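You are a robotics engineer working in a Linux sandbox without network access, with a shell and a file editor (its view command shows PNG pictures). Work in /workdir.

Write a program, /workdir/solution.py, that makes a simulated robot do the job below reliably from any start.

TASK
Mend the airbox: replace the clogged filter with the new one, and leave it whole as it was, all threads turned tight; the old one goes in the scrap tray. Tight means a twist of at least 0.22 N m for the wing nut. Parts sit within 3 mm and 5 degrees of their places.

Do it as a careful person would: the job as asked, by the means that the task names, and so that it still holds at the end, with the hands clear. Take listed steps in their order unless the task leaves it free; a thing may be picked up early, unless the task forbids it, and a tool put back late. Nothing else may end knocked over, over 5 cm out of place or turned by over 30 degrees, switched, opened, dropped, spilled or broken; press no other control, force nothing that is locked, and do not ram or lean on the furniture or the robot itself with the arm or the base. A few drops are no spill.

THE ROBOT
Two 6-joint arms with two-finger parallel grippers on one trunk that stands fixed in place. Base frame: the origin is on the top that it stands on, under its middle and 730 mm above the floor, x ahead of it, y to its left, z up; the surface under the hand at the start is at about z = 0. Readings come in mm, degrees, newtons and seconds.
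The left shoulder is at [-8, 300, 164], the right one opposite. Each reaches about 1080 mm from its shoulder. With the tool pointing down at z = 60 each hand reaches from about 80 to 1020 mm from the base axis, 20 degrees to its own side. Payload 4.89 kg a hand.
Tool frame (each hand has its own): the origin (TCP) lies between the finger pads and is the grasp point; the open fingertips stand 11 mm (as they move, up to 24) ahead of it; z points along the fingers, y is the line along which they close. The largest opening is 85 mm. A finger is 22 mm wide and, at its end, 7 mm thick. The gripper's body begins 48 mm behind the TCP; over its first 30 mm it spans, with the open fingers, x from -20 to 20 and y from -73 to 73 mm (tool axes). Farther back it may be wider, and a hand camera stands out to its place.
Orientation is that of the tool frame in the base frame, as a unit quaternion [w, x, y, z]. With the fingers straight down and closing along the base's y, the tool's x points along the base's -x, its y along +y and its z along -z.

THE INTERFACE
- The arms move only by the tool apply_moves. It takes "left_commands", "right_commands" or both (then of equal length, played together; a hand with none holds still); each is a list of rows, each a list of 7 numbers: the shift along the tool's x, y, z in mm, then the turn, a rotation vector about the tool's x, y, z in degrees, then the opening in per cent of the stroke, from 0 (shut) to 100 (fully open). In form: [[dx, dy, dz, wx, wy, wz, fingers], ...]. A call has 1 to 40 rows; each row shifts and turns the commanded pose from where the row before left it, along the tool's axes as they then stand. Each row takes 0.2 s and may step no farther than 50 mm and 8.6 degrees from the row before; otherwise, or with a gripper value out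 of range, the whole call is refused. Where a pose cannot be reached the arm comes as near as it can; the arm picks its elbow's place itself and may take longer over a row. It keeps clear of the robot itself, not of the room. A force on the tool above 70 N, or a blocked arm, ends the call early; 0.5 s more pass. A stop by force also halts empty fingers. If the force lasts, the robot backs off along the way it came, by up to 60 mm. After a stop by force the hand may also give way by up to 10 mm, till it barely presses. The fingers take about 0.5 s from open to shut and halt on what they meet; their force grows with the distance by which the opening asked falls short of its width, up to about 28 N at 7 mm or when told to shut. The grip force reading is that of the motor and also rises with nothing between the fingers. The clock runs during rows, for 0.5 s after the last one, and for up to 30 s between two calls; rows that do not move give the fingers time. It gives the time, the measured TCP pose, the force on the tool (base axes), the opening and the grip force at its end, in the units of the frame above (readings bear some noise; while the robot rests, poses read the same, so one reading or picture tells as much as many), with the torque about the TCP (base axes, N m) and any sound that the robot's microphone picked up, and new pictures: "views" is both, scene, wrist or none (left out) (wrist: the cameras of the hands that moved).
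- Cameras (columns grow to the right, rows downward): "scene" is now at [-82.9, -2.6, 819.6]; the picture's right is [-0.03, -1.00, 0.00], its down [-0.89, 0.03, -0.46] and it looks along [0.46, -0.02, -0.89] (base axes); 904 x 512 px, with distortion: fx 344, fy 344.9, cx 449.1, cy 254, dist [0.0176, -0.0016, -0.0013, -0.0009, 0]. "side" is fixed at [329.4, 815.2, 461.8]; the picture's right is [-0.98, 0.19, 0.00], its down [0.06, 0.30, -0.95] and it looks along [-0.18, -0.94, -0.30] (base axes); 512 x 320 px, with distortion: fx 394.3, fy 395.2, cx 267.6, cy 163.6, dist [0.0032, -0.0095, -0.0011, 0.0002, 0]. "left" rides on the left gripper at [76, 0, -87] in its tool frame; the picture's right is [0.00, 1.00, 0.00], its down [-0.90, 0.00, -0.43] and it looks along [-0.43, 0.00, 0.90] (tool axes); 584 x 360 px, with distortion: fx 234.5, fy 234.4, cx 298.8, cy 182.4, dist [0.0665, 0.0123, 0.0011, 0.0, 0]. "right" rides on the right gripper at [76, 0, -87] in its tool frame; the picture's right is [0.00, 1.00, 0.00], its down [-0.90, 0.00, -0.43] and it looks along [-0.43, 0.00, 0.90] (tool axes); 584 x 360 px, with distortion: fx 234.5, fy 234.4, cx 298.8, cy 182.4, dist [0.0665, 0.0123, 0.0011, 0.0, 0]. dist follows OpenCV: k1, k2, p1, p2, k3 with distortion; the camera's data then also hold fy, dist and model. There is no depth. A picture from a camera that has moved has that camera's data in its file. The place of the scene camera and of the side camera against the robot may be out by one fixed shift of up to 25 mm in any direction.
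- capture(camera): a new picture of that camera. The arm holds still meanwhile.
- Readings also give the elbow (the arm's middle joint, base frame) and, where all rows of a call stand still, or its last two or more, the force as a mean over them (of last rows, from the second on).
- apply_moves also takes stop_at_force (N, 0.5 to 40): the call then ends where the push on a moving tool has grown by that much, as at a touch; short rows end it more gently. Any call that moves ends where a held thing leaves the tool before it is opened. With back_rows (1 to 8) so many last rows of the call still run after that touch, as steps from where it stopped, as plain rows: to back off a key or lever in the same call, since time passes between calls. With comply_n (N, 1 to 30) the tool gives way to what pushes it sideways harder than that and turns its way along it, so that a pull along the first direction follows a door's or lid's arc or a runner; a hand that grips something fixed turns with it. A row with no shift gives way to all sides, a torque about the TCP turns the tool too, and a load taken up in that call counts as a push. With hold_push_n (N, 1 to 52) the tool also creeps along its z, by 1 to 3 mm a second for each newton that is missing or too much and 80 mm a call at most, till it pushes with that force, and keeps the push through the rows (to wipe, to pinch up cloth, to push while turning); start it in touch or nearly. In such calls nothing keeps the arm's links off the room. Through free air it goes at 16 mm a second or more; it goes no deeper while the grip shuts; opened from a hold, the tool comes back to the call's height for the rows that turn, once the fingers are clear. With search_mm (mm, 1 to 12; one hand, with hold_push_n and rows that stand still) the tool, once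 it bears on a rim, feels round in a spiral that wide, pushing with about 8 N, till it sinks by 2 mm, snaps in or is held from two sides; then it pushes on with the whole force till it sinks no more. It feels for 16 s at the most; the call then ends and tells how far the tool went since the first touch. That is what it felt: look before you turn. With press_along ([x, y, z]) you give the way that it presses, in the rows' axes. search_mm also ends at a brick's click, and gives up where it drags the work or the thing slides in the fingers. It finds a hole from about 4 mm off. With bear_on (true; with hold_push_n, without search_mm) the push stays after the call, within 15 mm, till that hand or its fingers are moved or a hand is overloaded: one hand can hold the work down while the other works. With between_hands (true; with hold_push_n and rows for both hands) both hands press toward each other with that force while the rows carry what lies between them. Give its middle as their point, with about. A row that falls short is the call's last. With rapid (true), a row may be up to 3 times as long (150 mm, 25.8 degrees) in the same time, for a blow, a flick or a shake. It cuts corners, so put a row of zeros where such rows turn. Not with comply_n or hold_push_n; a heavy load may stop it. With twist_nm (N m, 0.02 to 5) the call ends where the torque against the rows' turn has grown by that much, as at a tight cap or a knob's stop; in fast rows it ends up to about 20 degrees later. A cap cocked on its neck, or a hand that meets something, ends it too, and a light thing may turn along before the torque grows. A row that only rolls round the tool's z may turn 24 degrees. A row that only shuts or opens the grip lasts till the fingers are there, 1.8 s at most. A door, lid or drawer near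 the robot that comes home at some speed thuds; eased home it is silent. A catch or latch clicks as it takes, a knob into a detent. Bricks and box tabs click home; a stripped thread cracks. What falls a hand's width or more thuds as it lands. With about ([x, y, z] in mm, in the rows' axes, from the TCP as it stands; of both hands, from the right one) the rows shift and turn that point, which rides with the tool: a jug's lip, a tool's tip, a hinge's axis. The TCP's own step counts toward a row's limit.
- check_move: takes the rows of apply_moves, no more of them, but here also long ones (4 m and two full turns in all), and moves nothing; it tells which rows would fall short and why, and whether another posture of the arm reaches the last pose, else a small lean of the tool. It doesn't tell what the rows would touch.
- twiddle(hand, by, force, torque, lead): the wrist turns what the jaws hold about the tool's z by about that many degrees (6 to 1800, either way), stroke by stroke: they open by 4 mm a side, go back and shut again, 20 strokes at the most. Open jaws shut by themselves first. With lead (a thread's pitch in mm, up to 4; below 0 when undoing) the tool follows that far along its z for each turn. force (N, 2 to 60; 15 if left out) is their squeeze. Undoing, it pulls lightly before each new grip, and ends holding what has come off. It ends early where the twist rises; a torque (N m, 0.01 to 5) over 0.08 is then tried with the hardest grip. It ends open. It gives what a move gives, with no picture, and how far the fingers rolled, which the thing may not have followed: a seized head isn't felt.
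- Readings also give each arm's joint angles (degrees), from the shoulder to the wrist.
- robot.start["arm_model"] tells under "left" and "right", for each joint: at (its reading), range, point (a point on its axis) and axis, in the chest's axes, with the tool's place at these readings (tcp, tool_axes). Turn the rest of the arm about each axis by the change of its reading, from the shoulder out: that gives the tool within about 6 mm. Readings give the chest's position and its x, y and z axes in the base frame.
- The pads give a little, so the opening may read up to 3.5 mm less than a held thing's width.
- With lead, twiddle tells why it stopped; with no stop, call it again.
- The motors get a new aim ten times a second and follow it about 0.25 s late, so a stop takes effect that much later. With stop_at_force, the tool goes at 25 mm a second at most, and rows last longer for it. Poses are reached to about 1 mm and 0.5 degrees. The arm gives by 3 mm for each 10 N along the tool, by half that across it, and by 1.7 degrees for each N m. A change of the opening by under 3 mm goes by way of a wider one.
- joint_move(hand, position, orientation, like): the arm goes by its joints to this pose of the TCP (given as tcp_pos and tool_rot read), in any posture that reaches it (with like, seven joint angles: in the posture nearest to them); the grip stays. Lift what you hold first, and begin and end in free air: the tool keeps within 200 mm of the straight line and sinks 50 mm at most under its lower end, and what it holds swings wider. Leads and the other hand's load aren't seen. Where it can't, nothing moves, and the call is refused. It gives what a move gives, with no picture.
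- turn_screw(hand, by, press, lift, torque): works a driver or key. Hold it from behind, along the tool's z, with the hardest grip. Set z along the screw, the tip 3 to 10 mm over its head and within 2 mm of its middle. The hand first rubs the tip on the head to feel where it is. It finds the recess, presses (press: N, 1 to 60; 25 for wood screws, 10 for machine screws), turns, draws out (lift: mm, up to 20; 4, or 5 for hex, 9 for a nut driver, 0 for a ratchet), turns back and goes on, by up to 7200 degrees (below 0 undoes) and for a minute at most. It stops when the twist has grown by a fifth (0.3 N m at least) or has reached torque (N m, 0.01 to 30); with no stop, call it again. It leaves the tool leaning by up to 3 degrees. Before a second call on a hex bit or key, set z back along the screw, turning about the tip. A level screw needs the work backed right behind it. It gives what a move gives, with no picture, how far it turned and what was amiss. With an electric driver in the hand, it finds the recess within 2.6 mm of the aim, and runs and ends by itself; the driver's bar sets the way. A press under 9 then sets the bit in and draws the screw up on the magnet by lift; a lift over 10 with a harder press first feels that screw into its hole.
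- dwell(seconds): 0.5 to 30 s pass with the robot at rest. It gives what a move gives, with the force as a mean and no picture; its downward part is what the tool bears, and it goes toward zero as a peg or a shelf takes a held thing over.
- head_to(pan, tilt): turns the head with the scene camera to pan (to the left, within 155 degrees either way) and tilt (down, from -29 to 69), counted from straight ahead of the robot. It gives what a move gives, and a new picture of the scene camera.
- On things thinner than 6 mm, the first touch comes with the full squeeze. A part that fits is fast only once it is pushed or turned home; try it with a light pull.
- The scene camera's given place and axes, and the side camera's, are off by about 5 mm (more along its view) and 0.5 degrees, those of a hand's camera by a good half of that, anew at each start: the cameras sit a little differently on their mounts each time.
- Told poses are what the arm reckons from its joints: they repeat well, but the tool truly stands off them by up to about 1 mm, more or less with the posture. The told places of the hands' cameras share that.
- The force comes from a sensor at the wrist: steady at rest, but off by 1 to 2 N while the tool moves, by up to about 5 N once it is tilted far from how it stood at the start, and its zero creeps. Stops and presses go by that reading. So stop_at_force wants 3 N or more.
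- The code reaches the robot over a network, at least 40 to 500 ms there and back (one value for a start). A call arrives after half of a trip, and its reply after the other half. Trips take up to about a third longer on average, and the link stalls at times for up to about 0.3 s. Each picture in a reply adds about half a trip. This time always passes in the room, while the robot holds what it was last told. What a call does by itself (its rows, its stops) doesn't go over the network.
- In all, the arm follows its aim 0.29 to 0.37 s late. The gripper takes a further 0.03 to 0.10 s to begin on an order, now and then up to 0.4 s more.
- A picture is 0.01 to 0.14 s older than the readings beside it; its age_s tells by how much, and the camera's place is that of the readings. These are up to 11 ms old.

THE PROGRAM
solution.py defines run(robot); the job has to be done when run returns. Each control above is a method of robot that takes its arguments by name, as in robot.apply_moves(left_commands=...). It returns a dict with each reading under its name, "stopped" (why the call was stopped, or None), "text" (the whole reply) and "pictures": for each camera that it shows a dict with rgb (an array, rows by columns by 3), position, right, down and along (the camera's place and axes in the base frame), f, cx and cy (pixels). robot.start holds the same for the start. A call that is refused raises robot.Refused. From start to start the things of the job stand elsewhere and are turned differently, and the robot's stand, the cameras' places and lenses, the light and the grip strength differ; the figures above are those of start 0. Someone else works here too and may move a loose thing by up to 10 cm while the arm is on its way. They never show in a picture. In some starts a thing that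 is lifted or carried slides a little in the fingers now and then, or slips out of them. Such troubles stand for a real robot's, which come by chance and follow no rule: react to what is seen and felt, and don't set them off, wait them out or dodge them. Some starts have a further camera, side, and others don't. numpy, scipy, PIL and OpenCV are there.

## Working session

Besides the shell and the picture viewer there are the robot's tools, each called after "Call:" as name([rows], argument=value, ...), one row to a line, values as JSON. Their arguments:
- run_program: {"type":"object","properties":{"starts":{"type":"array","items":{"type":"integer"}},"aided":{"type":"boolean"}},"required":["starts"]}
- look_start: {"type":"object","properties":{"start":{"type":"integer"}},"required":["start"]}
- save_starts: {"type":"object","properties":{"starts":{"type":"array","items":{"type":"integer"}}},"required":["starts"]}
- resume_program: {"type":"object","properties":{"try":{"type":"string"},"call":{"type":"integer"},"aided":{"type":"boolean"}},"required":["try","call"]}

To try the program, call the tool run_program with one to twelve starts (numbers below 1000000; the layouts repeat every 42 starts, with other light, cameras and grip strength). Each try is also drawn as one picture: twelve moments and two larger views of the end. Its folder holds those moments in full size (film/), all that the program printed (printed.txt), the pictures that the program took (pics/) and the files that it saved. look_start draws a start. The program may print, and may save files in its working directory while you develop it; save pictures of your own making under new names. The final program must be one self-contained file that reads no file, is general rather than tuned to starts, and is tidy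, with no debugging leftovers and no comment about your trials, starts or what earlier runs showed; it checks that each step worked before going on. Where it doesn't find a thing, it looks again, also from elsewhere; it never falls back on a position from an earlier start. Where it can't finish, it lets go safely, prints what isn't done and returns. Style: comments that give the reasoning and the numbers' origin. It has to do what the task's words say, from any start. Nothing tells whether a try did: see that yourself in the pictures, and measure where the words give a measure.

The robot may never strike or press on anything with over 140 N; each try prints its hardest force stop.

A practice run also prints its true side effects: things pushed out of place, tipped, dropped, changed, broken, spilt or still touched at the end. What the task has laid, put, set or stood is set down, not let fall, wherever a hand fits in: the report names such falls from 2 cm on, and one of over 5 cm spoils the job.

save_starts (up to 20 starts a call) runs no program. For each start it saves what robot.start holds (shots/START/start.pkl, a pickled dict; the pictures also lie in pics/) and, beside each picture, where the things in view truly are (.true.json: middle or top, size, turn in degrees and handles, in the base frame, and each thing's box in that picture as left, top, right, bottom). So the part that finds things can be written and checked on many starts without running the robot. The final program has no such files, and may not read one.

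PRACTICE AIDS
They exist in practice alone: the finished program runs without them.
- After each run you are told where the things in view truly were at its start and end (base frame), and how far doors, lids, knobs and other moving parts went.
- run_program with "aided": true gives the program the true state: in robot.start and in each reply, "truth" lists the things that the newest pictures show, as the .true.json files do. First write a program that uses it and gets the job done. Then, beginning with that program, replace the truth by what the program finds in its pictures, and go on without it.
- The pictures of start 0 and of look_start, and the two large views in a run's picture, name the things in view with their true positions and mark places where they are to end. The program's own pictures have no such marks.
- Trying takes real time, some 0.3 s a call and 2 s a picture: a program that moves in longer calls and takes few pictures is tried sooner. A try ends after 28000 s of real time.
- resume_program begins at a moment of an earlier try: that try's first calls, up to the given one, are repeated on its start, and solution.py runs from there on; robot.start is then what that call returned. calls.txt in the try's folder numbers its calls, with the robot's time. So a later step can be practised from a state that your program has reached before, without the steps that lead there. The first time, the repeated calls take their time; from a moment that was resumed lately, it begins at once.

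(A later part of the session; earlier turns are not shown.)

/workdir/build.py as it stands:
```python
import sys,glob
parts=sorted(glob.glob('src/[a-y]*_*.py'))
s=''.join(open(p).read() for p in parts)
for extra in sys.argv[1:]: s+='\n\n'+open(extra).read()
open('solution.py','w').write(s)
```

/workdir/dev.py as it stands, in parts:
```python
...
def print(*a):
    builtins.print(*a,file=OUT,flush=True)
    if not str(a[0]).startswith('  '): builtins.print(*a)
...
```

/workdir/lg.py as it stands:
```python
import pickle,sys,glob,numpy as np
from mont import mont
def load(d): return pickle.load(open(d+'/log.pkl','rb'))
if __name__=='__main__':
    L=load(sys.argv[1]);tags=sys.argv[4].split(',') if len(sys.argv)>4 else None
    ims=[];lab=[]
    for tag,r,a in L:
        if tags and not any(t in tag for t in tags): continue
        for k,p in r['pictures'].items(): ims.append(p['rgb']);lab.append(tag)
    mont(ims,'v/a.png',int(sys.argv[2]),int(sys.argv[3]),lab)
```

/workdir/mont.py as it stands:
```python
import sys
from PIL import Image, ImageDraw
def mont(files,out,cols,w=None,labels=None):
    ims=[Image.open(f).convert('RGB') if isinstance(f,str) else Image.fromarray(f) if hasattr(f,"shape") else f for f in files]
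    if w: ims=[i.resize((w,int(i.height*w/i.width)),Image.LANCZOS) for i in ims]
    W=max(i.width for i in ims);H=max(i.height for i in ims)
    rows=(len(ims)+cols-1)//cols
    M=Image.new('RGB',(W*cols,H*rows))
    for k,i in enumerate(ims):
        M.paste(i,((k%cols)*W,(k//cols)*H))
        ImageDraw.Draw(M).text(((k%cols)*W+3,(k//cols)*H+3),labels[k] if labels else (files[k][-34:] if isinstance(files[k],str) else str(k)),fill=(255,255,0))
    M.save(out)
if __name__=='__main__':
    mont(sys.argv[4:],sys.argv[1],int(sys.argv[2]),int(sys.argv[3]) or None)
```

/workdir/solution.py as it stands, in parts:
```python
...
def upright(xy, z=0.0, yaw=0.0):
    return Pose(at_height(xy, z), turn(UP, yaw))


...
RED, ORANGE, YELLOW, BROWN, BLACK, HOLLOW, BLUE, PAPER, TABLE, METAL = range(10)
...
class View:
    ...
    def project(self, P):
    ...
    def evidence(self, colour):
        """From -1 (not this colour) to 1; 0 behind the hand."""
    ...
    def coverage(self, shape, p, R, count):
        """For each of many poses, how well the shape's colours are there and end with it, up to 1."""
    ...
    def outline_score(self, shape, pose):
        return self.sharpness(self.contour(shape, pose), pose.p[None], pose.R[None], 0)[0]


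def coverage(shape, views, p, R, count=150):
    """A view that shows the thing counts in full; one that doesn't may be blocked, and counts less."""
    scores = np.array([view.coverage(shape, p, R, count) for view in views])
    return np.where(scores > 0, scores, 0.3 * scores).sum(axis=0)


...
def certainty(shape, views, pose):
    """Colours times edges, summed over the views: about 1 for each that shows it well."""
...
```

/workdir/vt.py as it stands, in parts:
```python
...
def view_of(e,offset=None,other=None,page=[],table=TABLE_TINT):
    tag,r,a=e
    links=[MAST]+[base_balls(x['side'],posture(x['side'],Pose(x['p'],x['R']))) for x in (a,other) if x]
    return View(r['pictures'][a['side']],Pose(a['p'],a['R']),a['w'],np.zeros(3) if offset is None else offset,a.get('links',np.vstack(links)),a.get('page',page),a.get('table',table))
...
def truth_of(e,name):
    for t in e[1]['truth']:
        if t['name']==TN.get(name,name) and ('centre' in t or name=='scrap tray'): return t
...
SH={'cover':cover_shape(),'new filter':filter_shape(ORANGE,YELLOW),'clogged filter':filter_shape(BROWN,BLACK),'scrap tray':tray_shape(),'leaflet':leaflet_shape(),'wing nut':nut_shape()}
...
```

View /workdir/v/a.png

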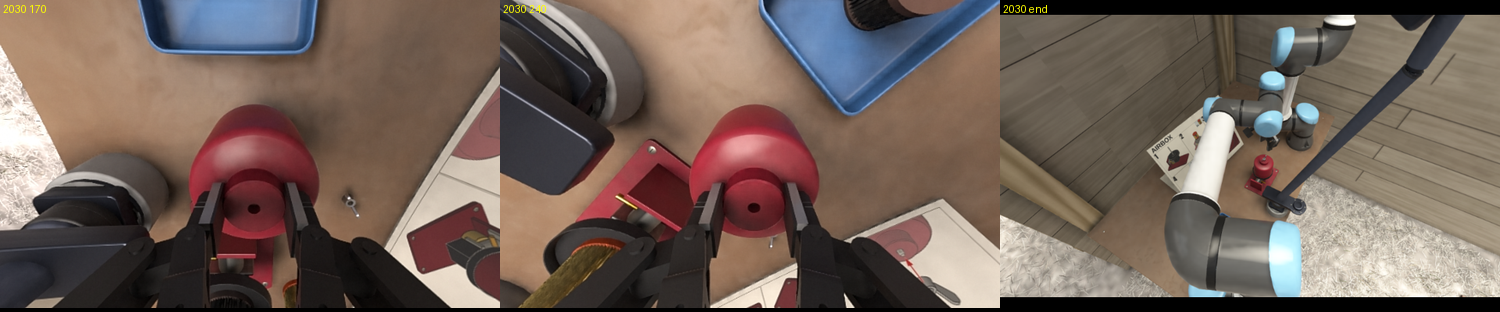

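Call:
run_program(starts=[2037,2038,2039,2040,2041,2042,2043,2044,2048,2050,2053,2054])

```text
start 2037: the program ran to its end; ended at 703 s after 310 calls; force stops 0; side effects: none; picture: runs/053_start2037/film.png
truly, at the start (base frame, mm): new filter middle [83.0, -275.0, 33.0], turned -83.0 degrees; airbox cover middle [130.0, -100.0, 121.0], turned -90.0 degrees; wing nut middle [130.0, -100.0, 174.0], turned -90.0 degrees; scrap tray top [140.0, 230.0, 4.0], turned -90.0 degrees; leaflet middle [358.0, -2.0, 133.0], turned -85.0 degrees
truly, at the end (base frame, mm): new filter middle [130.0, -101.0, 111.0], turned -84.0 degrees; airbox cover middle [130.0, -101.0, 121.0], turned -89.0 degrees; wing nut middle [130.0, -100.0, 173.0], turned -101.0 degrees; clogged filter middle [138.0, 233.0, 37.0], turned 119.0 degrees; scrap tray top [140.0, 230.0, 4.0], turned -90.0 degrees; leaflet middle [413.0, 7.0, 133.0], turned -74.0 degrees; scrap tray middle [140.0, 230.0, 15.0], turned -90.0 degrees
The wing nut is tightened to 0.43 N m.
The airbox is mended.

start 2038: the program ran to its end; ended at 558 s after 308 calls; force stops 0; side effects: none; picture: runs/053_start2038/film.png
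truly, at the start (base frame, mm): new filter middle [41.0, -256.0, 33.0], turned -84.0 degrees; airbox cover middle [130.0, -100.0, 121.0], turned -90.0 degrees; wing nut middle [130.0, -100.0, 174.0], turned -90.0 degrees; scrap tray top [140.0, 230.0, 4.0], turned -90.0 degrees; leaflet middle [408.0, -7.0, 133.0], turned -86.0 degrees
truly, at the end (base frame, mm): new filter middle [130.0, -101.0, 111.0], turned -84.0 degrees; airbox cover middle [130.0, -100.0, 121.0], turned -90.0 degrees; wing nut middle [130.0, -100.0, 173.0], turned -94.0 degrees; clogged filter middle [140.0, 225.0, 37.0], turned 119.0 degrees; scrap tray top [140.0, 230.0, 4.0], turned -90.0 degrees; leaflet middle [408.0, -7.0, 133.0], turned -86.0 degrees; scrap tray middle [140.0, 230.0, 15.0], turned -90.0 degrees
The wing nut is tightened to 0.45 N m.
The airbox is mended.

start 2039: the program ran to its end; ended at 555 s after 291 calls; force stops 0; side effects: none; picture: runs/053_start2039/film.png
truly, at the start (base frame, mm): new filter middle [51.0, 213.0, 33.0], turned -18.0 degrees; airbox cover middle [170.0, 100.0, 121.0], turned 90.0 degrees; wing nut middle [170.0, 100.0, 174.0], turned 90.0 degrees; scrap tray top [160.0, -230.0, 4.0], turned 90.0 degrees
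truly, at the end (base frame, mm): new filter middle [170.0, 101.0, 111.0], turned -47.0 degrees; airbox cover middle [170.0, 101.0, 121.0], turned 90.0 degrees; wing nut middle [170.0, 100.0, 173.0], turned 34.0 degrees; clogged filter middle [159.0, -229.0, 37.0], turned -60.0 degrees; scrap tray top [160.0, -230.0, 4.0], turned 90.0 degrees; leaflet middle [-175.0, 80.0, 133.0], turned 90.0 degrees; scrap tray middle [160.0, -230.0, 15.0], turned 90.0 degrees
The wing nut is tightened to 0.42 N m.
The airbox is mended.

start 2040: the program ran to its end; ended at 772 s after 376 calls; force stops 0; side effects: none; picture: runs/053_start2040/film.png
truly, at the start (base frame, mm): new filter middle [154.0, -231.0, 33.0], turned 147.0 degrees; airbox cover middle [130.0, -100.0, 121.0], turned -90.0 degrees; wing nut middle [130.0, -100.0, 174.0], turned -90.0 degrees; scrap tray top [140.0, 230.0, 4.0], turned -90.0 degrees; leaflet middle [469.0, -99.0, 133.0], turned -104.0 degrees
truly, at the end (base frame, mm): new filter middle [130.0, -101.0, 111.0], turned 139.0 degrees; airbox cover middle [130.0, -100.0, 121.0], turned -89.0 degrees; wing nut middle [130.0, -100.0, 173.0], turned -98.0 degrees; clogged filter middle [142.0, 231.0, 37.0], turned 117.0 degrees; scrap tray top [140.0, 230.0, 4.0], turned -90.0 degrees; leaflet middle [469.0, -99.0, 133.0], turned -104.0 degrees; scrap tray middle [140.0, 230.0, 15.0], turned -90.0 degrees
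cover: it slipped out of the fingers
wing nut: it slipped out of the fingers
The wing nut is tightened to 0.46 N m.
The airbox is mended.

start 2041: the program ran to its end; ended at 550 s after 307 calls; force stops 0; side effects: none; picture: runs/053_start2041/film.png
truly, at the start (base frame, mm): new filter middle [31.0, -170.0, 33.0], turned 84.0 degrees; airbox cover middle [130.0, -100.0, 121.0], turned -90.0 degrees; wing nut middle [130.0, -100.0, 174.0], turned -90.0 degrees; scrap tray top [140.0, 230.0, 4.0], turned -90.0 degrees; leaflet middle [391.0, -16.0, 133.0], turned -98.0 degrees
truly, at the end (base frame, mm): new filter middle [131.0, -100.0, 111.0], turned 84.0 degrees; airbox cover middle [130.0, -101.0, 121.0], turned -88.0 degrees; wing nut middle [130.0, -100.0, 173.0], turned -92.0 degrees; clogged filter middle [141.0, 224.0, 37.0], turned 117.0 degrees; scrap tray top [140.0, 230.0, 4.0], turned -90.0 degrees; leaflet middle [391.0, -16.0, 133.0], turned -98.0 degrees; scrap tray middle [140.0, 230.0, 15.0], turned -90.0 degrees
The wing nut is tightened to 0.43 N m.
The airbox is mended.

start 2042: the program ran to its end; ended at 584 s after 302 calls; force stops 0; side effects: none; picture: runs/053_start2042/film.png
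truly, at the start (base frame, mm): new filter middle [-3.0, -190.0, 33.0], turned 6.0 degrees; airbox cover middle [130.0, -100.0, 121.0], turned -90.0 degrees; wing nut middle [130.0, -100.0, 174.0], turned -90.0 degrees; scrap tray top [140.0, 230.0, 4.0], turned -90.0 degrees; leaflet middle [385.0, -190.0, 133.0], turned -104.0 degrees
truly, at the end (base frame, mm): new filter middle [130.0, -100.0, 111.0], turned 35.0 degrees; airbox cover middle [130.0, -101.0, 121.0], turned -90.0 degrees; wing nut middle [130.0, -100.0, 173.0], turned 78.0 degrees; clogged filter middle [141.0, 229.0, 37.0], turned 33.0 degrees; scrap tray top [140.0, 230.0, 4.0], turned -90.0 degrees; leaflet middle [385.0, -190.0, 133.0], turned -104.0 degrees; scrap tray middle [140.0, 230.0, 15.0], turned -90.0 degrees
The wing nut is tightened to 0.50 N m.
The airbox is mended.

start 2043: the program ran to its end; ended at 576 s after 299 calls; force stops 0; side effects: none; picture: runs/053_start2043/film.png
truly, at the start (base frame, mm): new filter middle [132.0, -289.0, 33.0], turned 101.0 degrees; airbox cover middle [130.0, -100.0, 121.0], turned -90.0 degrees; wing nut middle [130.0, -100.0, 174.0], turned -90.0 degrees; scrap tray top [140.0, 230.0, 4.0], turned -90.0 degrees; leaflet middle [375.0, 20.0, 133.0], turned -100.0 degrees
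truly, at the end (base frame, mm): new filter middle [131.0, -101.0, 111.0], turned 101.0 degrees; airbox cover middle [130.0, -100.0, 121.0], turned -90.0 degrees; wing nut middle [130.0, -100.0, 173.0], turned -96.0 degrees; clogged filter middle [141.0, 229.0, 37.0], turned 118.0 degrees; scrap tray top [140.0, 230.0, 4.0], turned -90.0 degrees; leaflet middle [375.0, 20.0, 133.0], turned -100.0 degrees; scrap tray middle [140.0, 230.0, 15.0], turned -90.0 degrees
The wing nut is tightened to 0.42 N m.
The airbox is mended.

start 2044: the program ran to its end; ended at 615 s after 318 calls; force stops 0; side effects: none; picture: runs/053_start2044/film.png
truly, at the start (base frame, mm): new filter middle [149.0, 219.0, 33.0], turned 15.0 degrees; airbox cover middle [170.0, 100.0, 121.0], turned 90.0 degrees; wing nut middle [170.0, 100.0, 174.0], turned 90.0 degrees; scrap tray top [160.0, -230.0, 4.0], turned 90.0 degrees
truly, at the end (base frame, mm): new filter middle [170.0, 101.0, 111.0], turned 14.0 degrees; airbox cover middle [171.0, 101.0, 121.0], turned 90.0 degrees; wing nut middle [170.0, 100.0, 173.0], turned 32.0 degrees; clogged filter middle [158.0, -230.0, 37.0], turned -60.0 degrees; scrap tray top [160.0, -230.0, 4.0], turned 90.0 degrees; leaflet middle [-190.0, 73.0, 133.0], turned 92.0 degrees; scrap tray middle [160.0, -230.0, 15.0], turned 90.0 degrees
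The wing nut is tightened to 0.44 N m.
The airbox is mended.

start 2048: the program ran to its end; ended at 620 s after 310 calls; force stops 0; side effects: none; picture: runs/053_start2048/film.png
truly, at the start (base frame, mm): new filter middle [36.0, -183.0, 33.0], turned 83.0 degrees; airbox cover middle [130.0, -100.0, 121.0], turned -90.0 degrees; wing nut middle [130.0, -100.0, 174.0], turned -90.0 degrees; scrap tray top [140.0, 230.0, 4.0], turned -90.0 degrees; leaflet middle [428.0, -197.0, 133.0], turned -100.0 degrees
truly, at the end (base frame, mm): new filter middle [130.0, -100.0, 111.0], turned 82.0 degrees; airbox cover middle [130.0, -101.0, 121.0], turned -90.0 degrees; wing nut middle [130.0, -100.0, 173.0], turned 84.0 degrees; clogged filter middle [141.0, 229.0, 37.0], turned 119.0 degrees; scrap tray top [140.0, 230.0, 4.0], turned -90.0 degrees; leaflet middle [428.0, -197.0, 133.0], turned -100.0 degrees; scrap tray middle [140.0, 230.0, 15.0], turned -90.0 degrees
The wing nut is tightened to 0.43 N m.
The airbox is mended.

start 2050: the program ran to its end; ended at 823 s after 447 calls; force stops 0; side effects: none; picture: runs/053_start2050/film.png
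truly, at the start (base frame, mm): new filter middle [36.0, -231.0, 33.0], turned -33.0 degrees; airbox cover middle [130.0, -100.0, 121.0], turned -90.0 degrees; wing nut middle [130.0, -100.0, 174.0], turned -90.0 degrees; scrap tray top [140.0, 230.0, 4.0], turned -90.0 degrees; leaflet middle [404.0, -41.0, 133.0], turned -87.0 degrees
truly, at the end (base frame, mm): new filter middle [129.0, -100.0, 111.0], turned -26.0 degrees; airbox cover middle [130.0, -100.0, 121.0], turned -108.0 degrees; wing nut middle [130.0, -100.0, 173.0], turned -95.0 degrees; clogged filter middle [144.0, 231.0, 31.0], turned -120.0 degrees; scrap tray top [140.0, 230.0, 4.0], turned -90.0 degrees; leaflet middle [404.0, -41.0, 133.0], turned -87.0 degrees; scrap tray middle [140.0, 230.0, 15.0], turned -90.0 degrees
wing nut: it slipped out of the fingers
cover: it slipped out of the fingers
clogged filter: it slipped out of the fingers
cover: it slipped out of the fingers
wing nut: it slipped out of the fingers
The wing nut is tightened to 0.43 N m.
The airbox is mended.

start 2053: the program ran to its end; ended at 600 s after 311 calls; force stops 0; side effects: none; picture: runs/053_start2053/film.png
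truly, at the start (base frame, mm): new filter middle [506.0, -3.0, 33.0], turned 179.0 degrees; airbox cover middle [370.0, 0.0, 121.0], turned 90.0 degrees; wing nut middle [370.0, 0.0, 174.0], turned 90.0 degrees; scrap tray top [360.0, -330.0, 4.0], turned 90.0 degrees
truly, at the end (base frame, mm): new filter middle [370.0, -1.0, 111.0], turned -178.0 degrees; airbox cover middle [371.0, 0.0, 121.0], turned 90.0 degrees; wing nut middle [370.0, 0.0, 173.0], turned 5.0 degrees; clogged filter middle [359.0, -329.0, 37.0], turned -55.0 degrees; scrap tray top [360.0, -330.0, 4.0], turned 90.0 degrees; leaflet middle [173.0, 71.0, 133.0], turned 90.0 degrees; scrap tray middle [360.0, -330.0, 15.0], turned 90.0 degrees
The wing nut is tightened to 0.55 N m.
The airbox is mended.

start 2054: the program ran to its end; ended at 1039 s after 529 calls; force stops 0; side effects: none; picture: runs/053_start2054/film.png
truly, at the start (base frame, mm): new filter middle [47.0, -278.0, 33.0], turned -138.0 degrees; airbox cover middle [130.0, -100.0, 121.0], turned -90.0 degrees; wing nut middle [130.0, -100.0, 174.0], turned -90.0 degrees; scrap tray top [140.0, 230.0, 4.0], turned -90.0 degrees; leaflet middle [391.0, -26.0, 133.0], turned -79.0 degrees
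truly, at the end (base frame, mm): new filter middle [130.0, -99.0, 111.0], turned -137.0 degrees; airbox cover middle [130.0, -100.0, 121.0], turned -158.0 degrees; wing nut middle [130.0, -100.0, 173.0], turned -93.0 degrees; clogged filter middle [126.0, 279.0, 37.0], turned 111.0 degrees; scrap tray top [140.0, 230.0, 4.0], turned -90.0 degrees; leaflet middle [395.0, -31.0, 133.0], turned -79.0 degrees; scrap tray middle [140.0, 230.0, 15.0], turned -90.0 degrees
cover: it slipped out of the fingers
cover: it needs a better grip
cover: the left arm cannot reach [316. 252.  47.]
cover: it needs a better grip
cover: it needs a better grip
wing nut: it slipped out of the fingers
wing nut: the fingers shut to 0.0 mm instead of 38.0
wing nut: it needs a better grip
The wing nut is tightened to 0.55 N m.
The airbox is mended.
```

```bash
cd /workdir
python3 - <<'EOF'
import json,glob,numpy as np,cv2
from mont import mont
fs=sorted(glob.glob('runs/053_start2037/film/*'))
mont([cv2.imread(p)[...,::-1] for p in fs],'v/a.png',3,620,[p.split('/')[-1] for p in fs])
for p in sorted(glob.glob('runs/053_start2037/pics/*_left.json')):
    j=json.load(open(p));print(p.split('/')[-1][:3],np.round(j['position']).astype(int),end='; ')
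EOF
```

```text
000 [394 -61 552]; 003 [339 153 567]; 008 [342 306 567]; 024 [199 -74 386]; 028 [  58 -131  386]; 031 [  57 -131  302]; 035 [198 -74 302]; 145 [ 344 -181  169]; 158 [129 -23 373]; 161 [276 -23 223]; 164 [262 -33 220]; 170 [262 -34 247]; 185 [106 -10 317]; 188 [205  75 181]; 191 [204 166 177]; 197 [212 158 184]; 203 [  62 -202  195]; 208 [  63 -202  141]; 213 [  63 -201  181]; 217 [ 209 -108  186]; 221 [110 -25 261]; 230 [110 -27 221]; 233 [110 -26 276]; 236 [254 -36 237]; 240 [254 -34 182]; 245 [254 -34 222]; 248 [276 -24 226]; 252 [130 -24 288]; 261 [130 -24 260]; 264 [129 -24 314]; 267 [ 345 -181  168]; 271 [ 345 -181  113]; 
```

View /workdir/v/a.png

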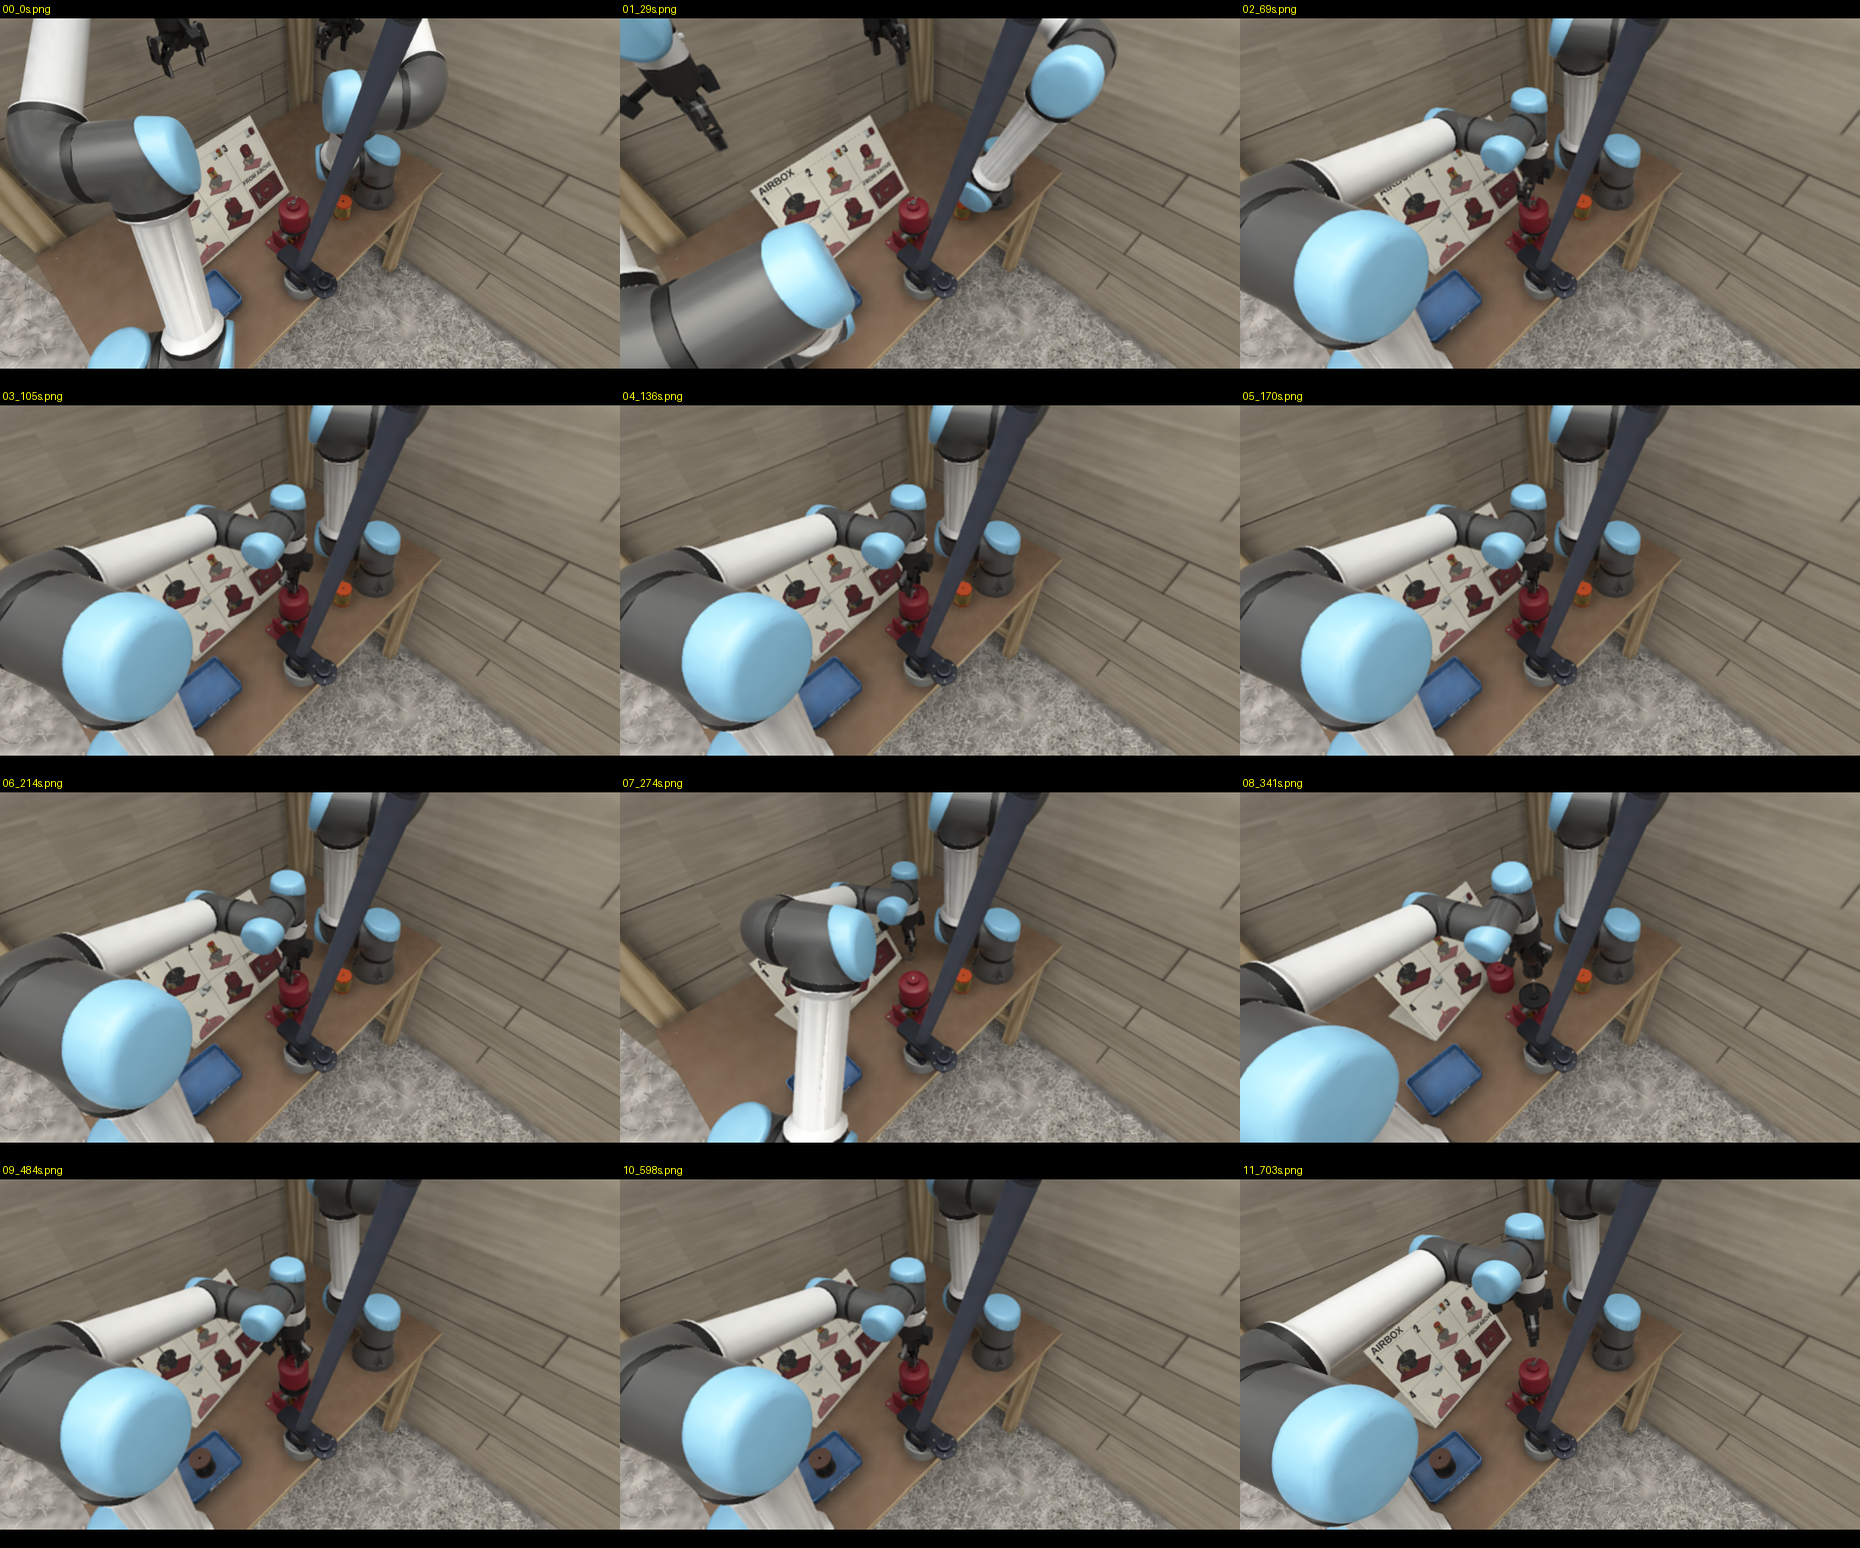

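```bash
cd /workdir && cp -r src src_051 && python3 build.py dev.py
```

```text
(no output)
```

Call:
run_program(starts=[2037,2054], aided=true)

```text
start 2037: the program ran to its end; ended at 850 s after 375 calls; force stops 0; side effects: none; picture: runs/054_start2037/film.png
truly, at the start (base frame, mm): new filter middle [83.0, -275.0, 33.0], turned -83.0 degrees; airbox cover middle [130.0, -100.0, 121.0], turned -90.0 degrees; wing nut middle [130.0, -100.0, 174.0], turned -90.0 degrees; scrap tray top [140.0, 230.0, 4.0], turned -90.0 degrees; leaflet middle [358.0, -2.0, 133.0], turned -85.0 degrees
truly, at the end (base frame, mm): new filter middle [130.0, -100.0, 111.0], turned -83.0 degrees; airbox cover middle [130.0, -100.0, 121.0], turned -90.0 degrees; wing nut middle [130.0, -100.0, 173.0], turned 83.0 degrees; clogged filter middle [153.0, 218.0, 37.0], turned 117.0 degrees; scrap tray top [140.0, 230.0, 4.0], turned -90.0 degrees; leaflet middle [415.0, -6.0, 133.0], turned -70.0 degrees; scrap tray middle [140.0, 230.0, 15.0], turned -90.0 degrees
clogged filter: it is no longer there
clogged filter: it is no longer there
The wing nut is tightened to 0.49 N m.
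The airbox is mended.

start 2054: the program ran to its end; ended at 800 s after 467 calls; force stops 0; side effects: none; picture: runs/054_start2054/film.png
truly, at the start (base frame, mm): new filter middle [47.0, -278.0, 33.0], turned -138.0 degrees; airbox cover middle [130.0, -100.0, 121.0], turned -90.0 degrees; wing nut middle [130.0, -100.0, 174.0], turned -90.0 degrees; scrap tray top [140.0, 230.0, 4.0], turned -90.0 degrees; leaflet middle [391.0, -26.0, 133.0], turned -79.0 degrees
truly, at the end (base frame, mm): new filter middle [131.0, -100.0, 111.0], turned -134.0 degrees; airbox cover middle [130.0, -101.0, 121.0], turned -90.0 degrees; wing nut middle [130.0, -100.0, 173.0], turned -101.0 degrees; clogged filter middle [141.0, 231.0, 37.0], turned 117.0 degrees; scrap tray top [140.0, 230.0, 4.0], turned -90.0 degrees; leaflet middle [391.0, -26.0, 133.0], turned -79.0 degrees; scrap tray middle [140.0, 230.0, 15.0], turned -90.0 degrees
wing nut: it slipped out of the fingers
wing nut: the left arm did not get to [ 261. -209.  168.]
wing nut: it is no longer there
The wing nut is tightened to 0.56 N m.
The airbox is mended.
```

```bash
cd /workdir && python3 build.py && cmp solution.py final_051.py; head -12 runs/054_start2037/out.txt | cut -c1-170; grep -n "clogged" runs/054_start2037/out.txt | cut -c1-190 | head -40; cat > t67.py <<'EOF'
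from vt import *
import sys
L=load('runs/'+sys.argv[1]);n=max(i for i,e in enumerate(L) if 'survey' in e[0])+1
V=[view_of(e,page=[]) for e in L[:n]];sh=SH['leaflet']
t=[truth_of(e,'leaflet') for e in L[:n]];t=[x for x in t if x][0];P=upright(t['centre'],0,t['yaw']);print(P.p,t['yaw'])
ims=[];lab=[]
for e,v in zip(L,V):
    cov=v.coverage(sh,P.p[None],P.R[None],300)[0];o=v.outline_score(sh,P);print(e[0],v.table,f'cov {cov:.2f} edge {o:.2f}')
    im=v.picture['rgb'].copy();u,w=v.project(P.p+sh.edges@P.R.T)
    for x,y in zip(u,w): cv2.circle(im,(int(x),int(y)),1,(0,255,0),-1)
    ims+=[im,np.dstack([((v.evidence(PAPER)+1)*127).astype('u1')]*3)];lab+=[e[0],f'{cov:.2f}/{o:.2f}']
print('true pose certainty',certainty(sh,V[:6],P),certainty(sh,V,P))
mont(ims,'v/a.png',4,440,lab)
EOF
OMP_NUM_THREADS=1 python3 t67.py 054_start2037
```

```text
   13.7 #5 find_standing . 78.00 0.50 -> [ 127.8 -102.2   78. ]/y0/t0 
   13.7 #5 find_standing . 0.00 1.00 . -> [139. 232.   0.]/y90/t0 
   13.7 #5 find_standing . 0.00 1.40 . -> None 
   13.7 #5 make_way -> None @[339.8 229.8 479.4]/y89/t180 w85.0 r-80 F[ 1.  -0.4  0. ] T0.0
   68.2 #9 find_stud cover wing nut . -> [ 129.7 -100.4  164. ]/y90/t0 
   68.2 #9 find_standing . 0.00 1.40 . -> None 
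   68.2 #9 find_standing . 0.00 0.50 -> [  82.6 -275.3    0. ]/y0/t0 
   89.8 #9 is_on_thread -> True @[ 130.1 -100.7  191. ]/y90/t180 w12.2 r-23 F[0.1 0.4 0.1] T0.03
   96.0 #9 is_on_thread -> True @[130.9 -99.6 191.3]/y-157/t180 w12.2 r90 F[2.1 2.7 0.4] T0.0
   112.3 #9 is_on_thread -> True @[130.9 -99.7 191.5]/y-157/t180 w12.2 r90 F[5.2 5.1 0.9] T-0.01
   128.8 #9 is_on_thread -> True @[129.8 -99.8 192. ]/y-157/t180 w12.2 r90 F[-0.6  0.3  0. ] T0.03
   144.4 #9 is_on_thread -> True @[130.3 -99.8 193. ]/y-157/t180 w12.2 r90 F[-0.4  0.3  2. ] T0.03
36:   310.7 #14 make_way clogged filter -> None @[ 326.9 -172.9  151.1]/y90/t180 w59.5 r-36 F[ 0.3 -0.6  0.4] T0.01
37:   316.2 #14 approach clogged filter . -> (P56.0/36.0, [130.  -99.3 135.5]/y105/t168) @[126.8 -88.3 190. ]/y105/t168 w80.8 r-8 F[ 0.6 -0.4 -0.3] T-0.01
38:   329.3 #14 close_on clogged filter P56.0/36.0 -> None @[130.1 -99.4 135.9]/y105/t168 w53.5 r-8 F[ 0.3 -0.4 -0.4] T0.0
39:   335.0 #14 lift clogged filter -> None @[130.2 -99.2 248.5]/y105/t168 w53.5 r-8 F[ 0.4 -0.5 -1.4] T0.0
40:   335.0 #15 in_hand clogged filter . [11.2  0.  56.4]/y15/t168 -> (-0.02, [11.6  0.  57.4]/y15/t168) 
41:   335.0 #15 take clogged filter -> None @[130.2 -99.2 248.5]/y105/t168 w53.5 r-8 F[ 0.4 -0.5 -1.4] T0.0
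42:   339.9 #16 in_hand clogged filter . [11.2  0.  56.4]/y15/t168 -> (-0.06, [11.7  0.  57.3]/y15/t168) 
43:   350.3 #16 carry clogged filter [139. 232.   4.]/y-60/t0 44.00 -> True @[140.6 231.9 106.7]/y-45/t168 w53.5 r166 F[ 1.1 -0.4 -0.1] T0.01
44:   350.3 #17 in_hand clogged filter . [11.2  0.  56.4]/y15/t168 -> (-0.02, [11.8  0.  57.5]/y15/t168) 
46:   362.0 #17 stand clogged filter [139. 232.   4.]/y-60/t0 -> None @[148.7 223.9 115.9]/y-45/t168 w75.2 r166 F[ 0.2 -0.5 -0.1] T0.0
47:   362.0 #18 find_again clogged filter . False -> (0.07, [ 92.7 361.2   4. ]/y-60/t0) 
48:clogged filter: it is no longer there
49:   368.8 #18 let_go clogged filter -> [139.7 233.1   4. ]/y-60/t0 @[156.5 215.7 169.5]/y-45/t168 w85.0 r167 F[ 0.2 -0.4  0.1] T-0.02
50:   383.4 #20 find_fallen clogged filter . . [130.2 -99.9 194.3] [130.2 -99.9  78. ]/y0/t0 -> (2.15, [140.1 230.9   1.8]/y-25/t2) 
51:   400.8 #22 find_fallen clogged filter . . [130.2 -99.9 194.3] [140.1 230.9   1.8]/y-25/t2 -> (2.47, [139.3 231.8   3.2]/y6/t0) 
52:   400.8 #22 look_closely clogged filter [140.1 230.9   1.8]/y-25/t2 -> True @[ 97.5 190.3 122.6]/y-136/t180 w85.0 r90 F[ 0.9 -0.3 -0.4] T0.02
53:   400.8 #22 search clogged filter [139.7 233.1   4. ]/y-60/t0 -> None @[ 97.5 190.3 122.6]/y-136/t180 w85.0 r90 F[ 0.9 -0.3 -0.4] T0.02
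54:   400.8 #22 make_way clogged filter -> None @[ 97.5 190.3 122.6]/y-136/t180 w85.0 r90 F[ 0.9 -0.3 -0.4] T0.02
55:   416.2 #22 approach clogged filter . -> (P56.0/36.0, [140.  231.7  60.7]/y-15/t168) @[151.7 229.8 113.8]/y-15/t168 w80.5 r-172 F[ 0.4 -0.7  0.1] T-0.01
56:   416.2 #23 find_again clogged filter . False -> (0.98, [139.4 232.6   3.2]/y-60/t0) 
57:   423.2 #24 find_again clogged filter . False -> (0.02, [107.  365.1   3.2]/y-60/t0) 
58:   423.2 #24 take clogged filter -> RAISED @[139.4 231.8  61.1]/y-15/t168 w80.5 r-172 F[ 0.6 -0.3  0.1] T0.0
59:clogged filter: it is no longer there
60:   430.0 #24 let_go clogged filter -> [139.3 231.9   3.2]/y-60/t0 @[150.3 228.9 114.5]/y-15/t168 w85.0 r-172 F[ 0.4 -0.6 -1.2] T-0.03
61:   444.6 #26 find_fallen clogged filter . . [130.2 -99.9 194.3] [130.2 -99.9  78. ]/y0/t0 -> (2.12, [140.5 231.3   1.8]/y-38/t2) 
62:   461.9 #28 find_fallen clogged filter . . [130.2 -99.9 194.3] [140.5 231.3   1.8]/y-38/t2 -> (2.42, [139.4 231.5   3.2]/y-40/t0) 
63:   461.9 #28 look_closely clogged filter [140.5 231.3   1.8]/y-38/t2 -> True @[ 97.4 189.8 122.2]/y44/t180 w85.0 r-90 F[ 0.6 -0.8 -0.3] T0.02
64:   461.9 #28 search clogged filter [139.3 231.9   3.2]/y-60/t0 -> None @[ 97.4 189.8 122.2]/y44/t180 w85.0 r-90 F[ 0.6 -0.8 -0.3] T0.02
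65:   461.9 #28 make_way clogged filter -> None @[ 97.4 189.8 122.2]/y44/t180 w85.0 r-90 F[ 0.6 -0.8 -0.3] T0.02
66:   469.6 #28 approach clogged filter . -> (P56.0/36.0, [140.1 231.6  60.7]/y-15/t168) @[151.1 228.3 113.9]/y-15/t168 w80.5 r-173 F[ 0.4 -0.7  0. ] T-0.02
67:   469.6 #29 find_again clogged filter . False -> (0.11, [114.5 392.7   3.2]/y-60/t0) 
68:   481.7 #30 find_again clogged filter . False -> (0.01, [105.4 367.1   3.2]/y-60/t0) 
69:   493.4 #30 close_on clogged filter P56.0/36.0 -> None @[139.6 231.1  61. ]/y-15/t168 w54.2 r-172 F[ 0.4 -0.7  0.3] T-0.01
70:   496.1 #30 lift clogged filter -> None @[140.6 231.2  97. ]/y-15/t168 w54.2 r-172 F[ 0.8 -0.6 -1.4] T-0.02
71:   496.1 #31 in_hand clogged filter . [11.5  0.  56.2]/y46/t168 -> (-0.06, [11.6  0.  57.2]/y46/t168) 
72:   496.1 #31 take clogged filter -> None @[140.6 231.2  97. ]/y-15/t168 w54.2 r-172 F[ 0.8 -0.6 -1.4] T-0.02
73:   499.3 #31 carry clogged filter [153.2 217.8   4. ]/y-60/t0 44.00 -> True @[153.8 217.6 105.1]/y-15/t168 w54.2 r-170 F[ 0.2 -0.1 -0.8] T-0.02
74:   499.3 #32 in_hand clogged filter . [11.5  0.  56.2]/y46/t168 -> (-0.04, [11.7  0.  57. ]/y46/t168) 
76:   510.8 #32 stand clogged filter [153.2 217.8   4. ]/y-60/t0 -> None @[164.7 214.4 115.5]/y-15/t168 w76.3 r-170 F[ 0.8 -0.7 -0.9] T-0.02
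77:   510.8 #33 find_again clogged filter . False -> (1.07, [153.  217.5   4. ]/y-60/t0) Traceback (most recent call last):
  File "/workdir/t67.py", line 5, in <module>
    t=[truth_of(e,'leaflet') for e in L[:n]];t=[x for x in t if x][0];P=upright(t['centre'],0,t['yaw']);print(P.p,t['yaw'])
       ~~~~~~~~^^^^^^^^^^^^^
  File "/workdir/vt.py", line 23, in truth_of
    for t in e[1]['truth']:
             ~~~~^^^^^^^^^
TypeError: 'NoneType' object is not iterable
```

View /workdir/v/a.png

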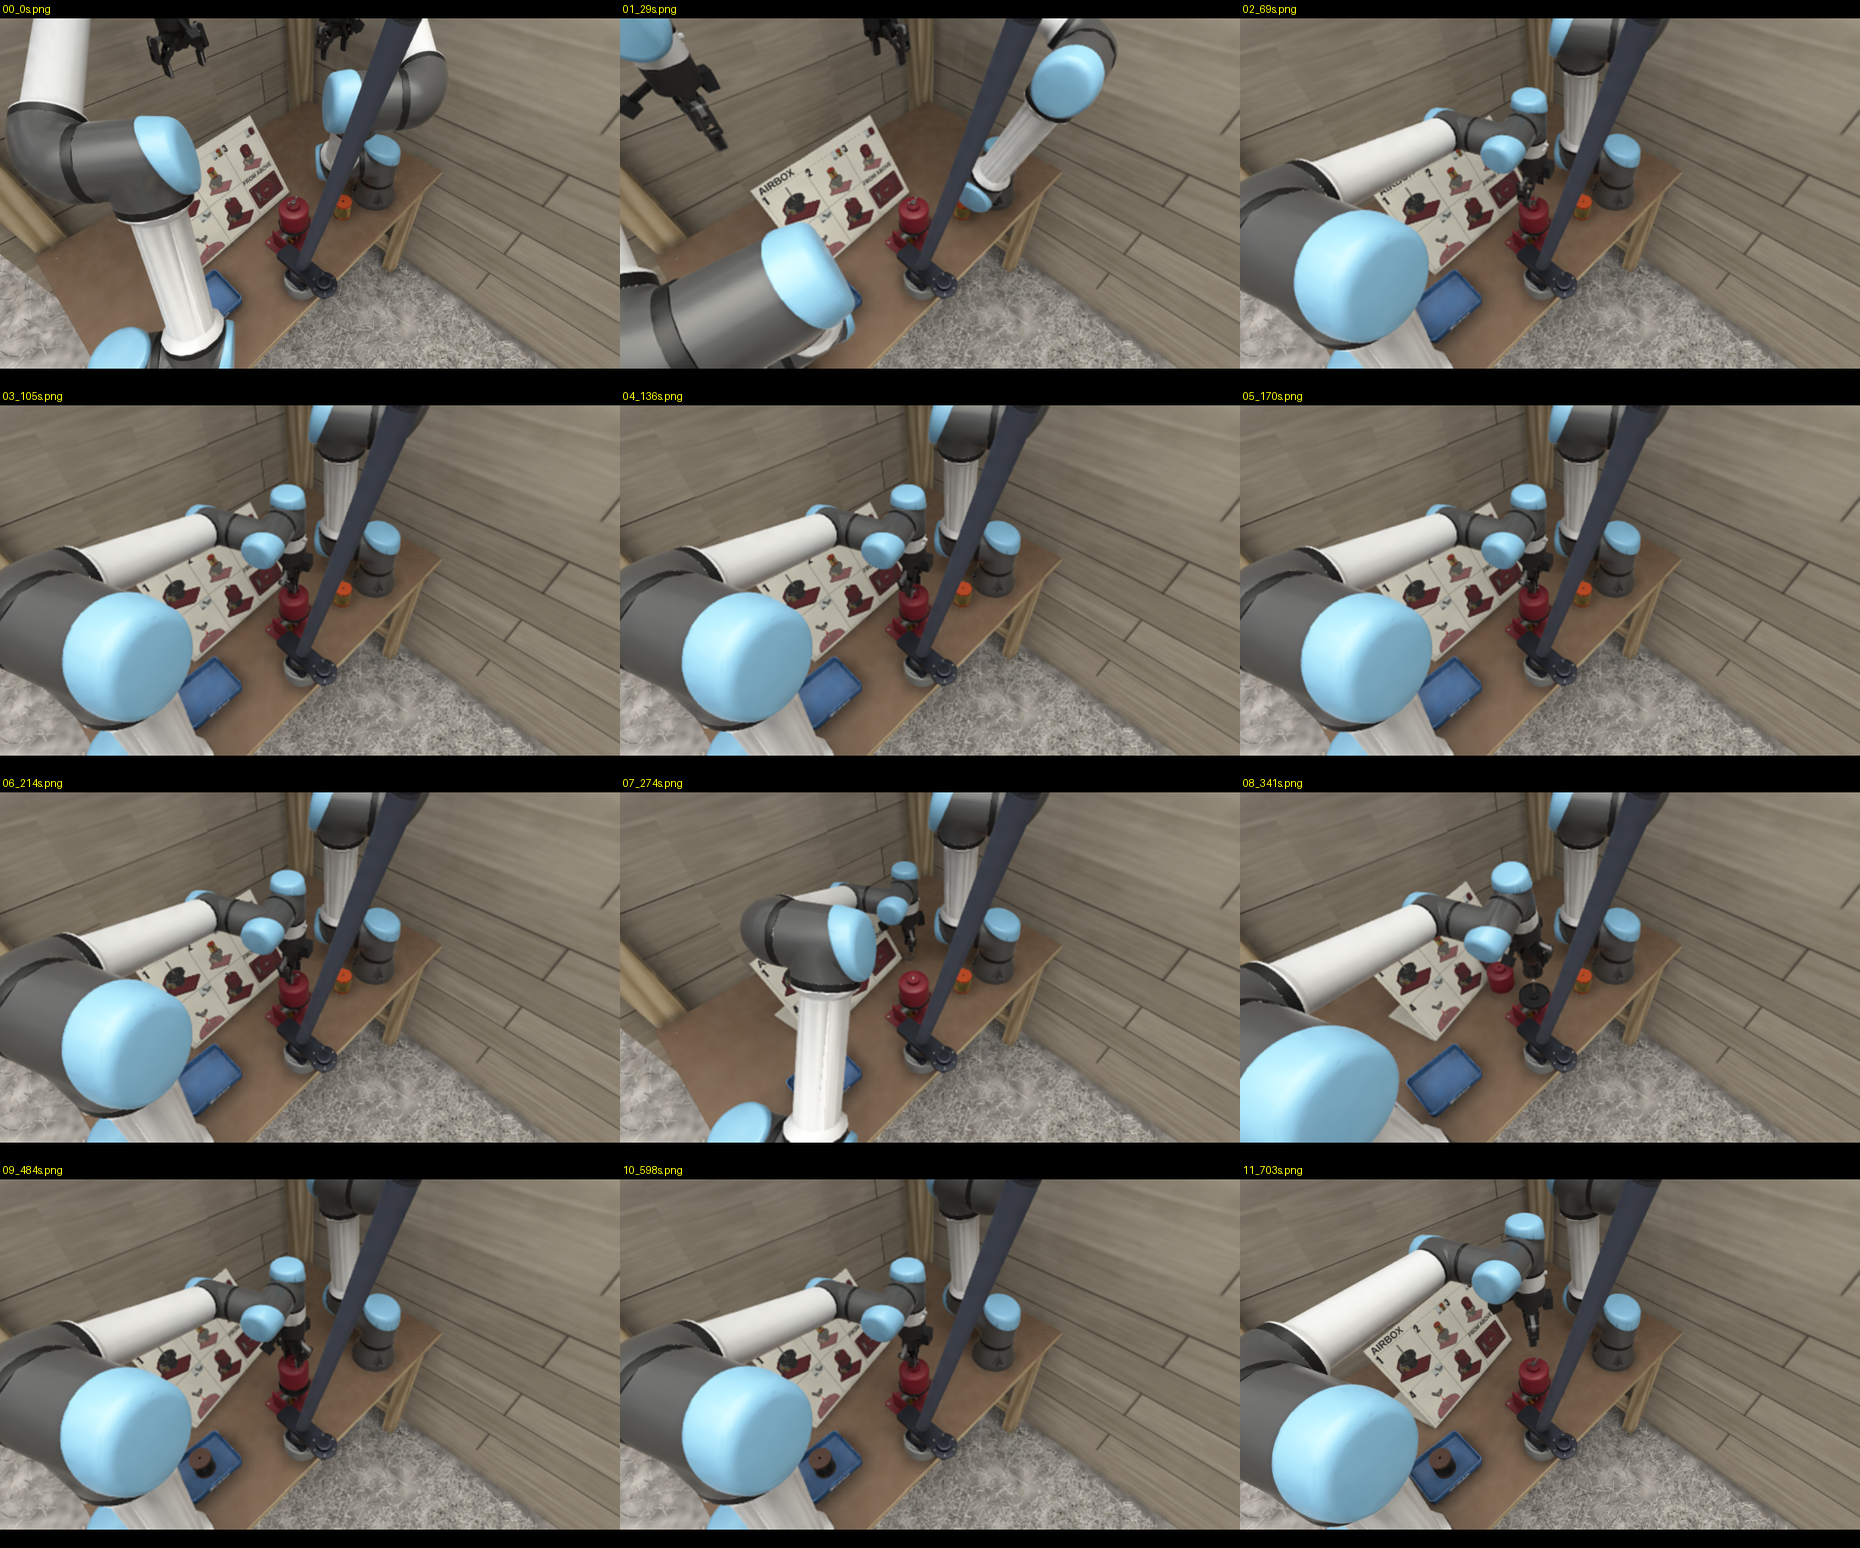

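```bash
cd /workdir; sed -i "s/for t in e\[1\]\['truth'\]:/for t in e[1]['truth'] or []:/" vt.py && OMP_NUM_THREADS=1 python3 t67.py 054_start2037
```

```text
[358.  -2.   0.] -85.0
init [ 0.32 -0.1   4.56] cov -0.87 edge 0.54
init [ 0.19 -0.21  4.61] cov 0.22 edge 2.37
survey [ 0.24 -0.13  4.42] cov -0.40 edge 2.22
survey [ 0.26 -0.09  4.35] cov -0.93 edge 2.75
survey [ 0.2  -0.21  4.73] cov 0.23 edge 2.75
survey [ 0.18 -0.19  4.67] cov 0.47 edge 2.25
look_twice/survey [ 0.24 -0.17  4.27] cov -0.06 edge 0.80
look_twice/survey [ 0.29 -0.18  4.46] cov -0.71 edge 2.39
look_twice/survey [ 0.27 -0.18  4.27] cov -0.49 edge 1.47
look_twice/survey [ 0.27 -0.18  4.16] cov -0.03 edge 0.50
true pose certainty 1.884444070949942 1.6921330560533343
```

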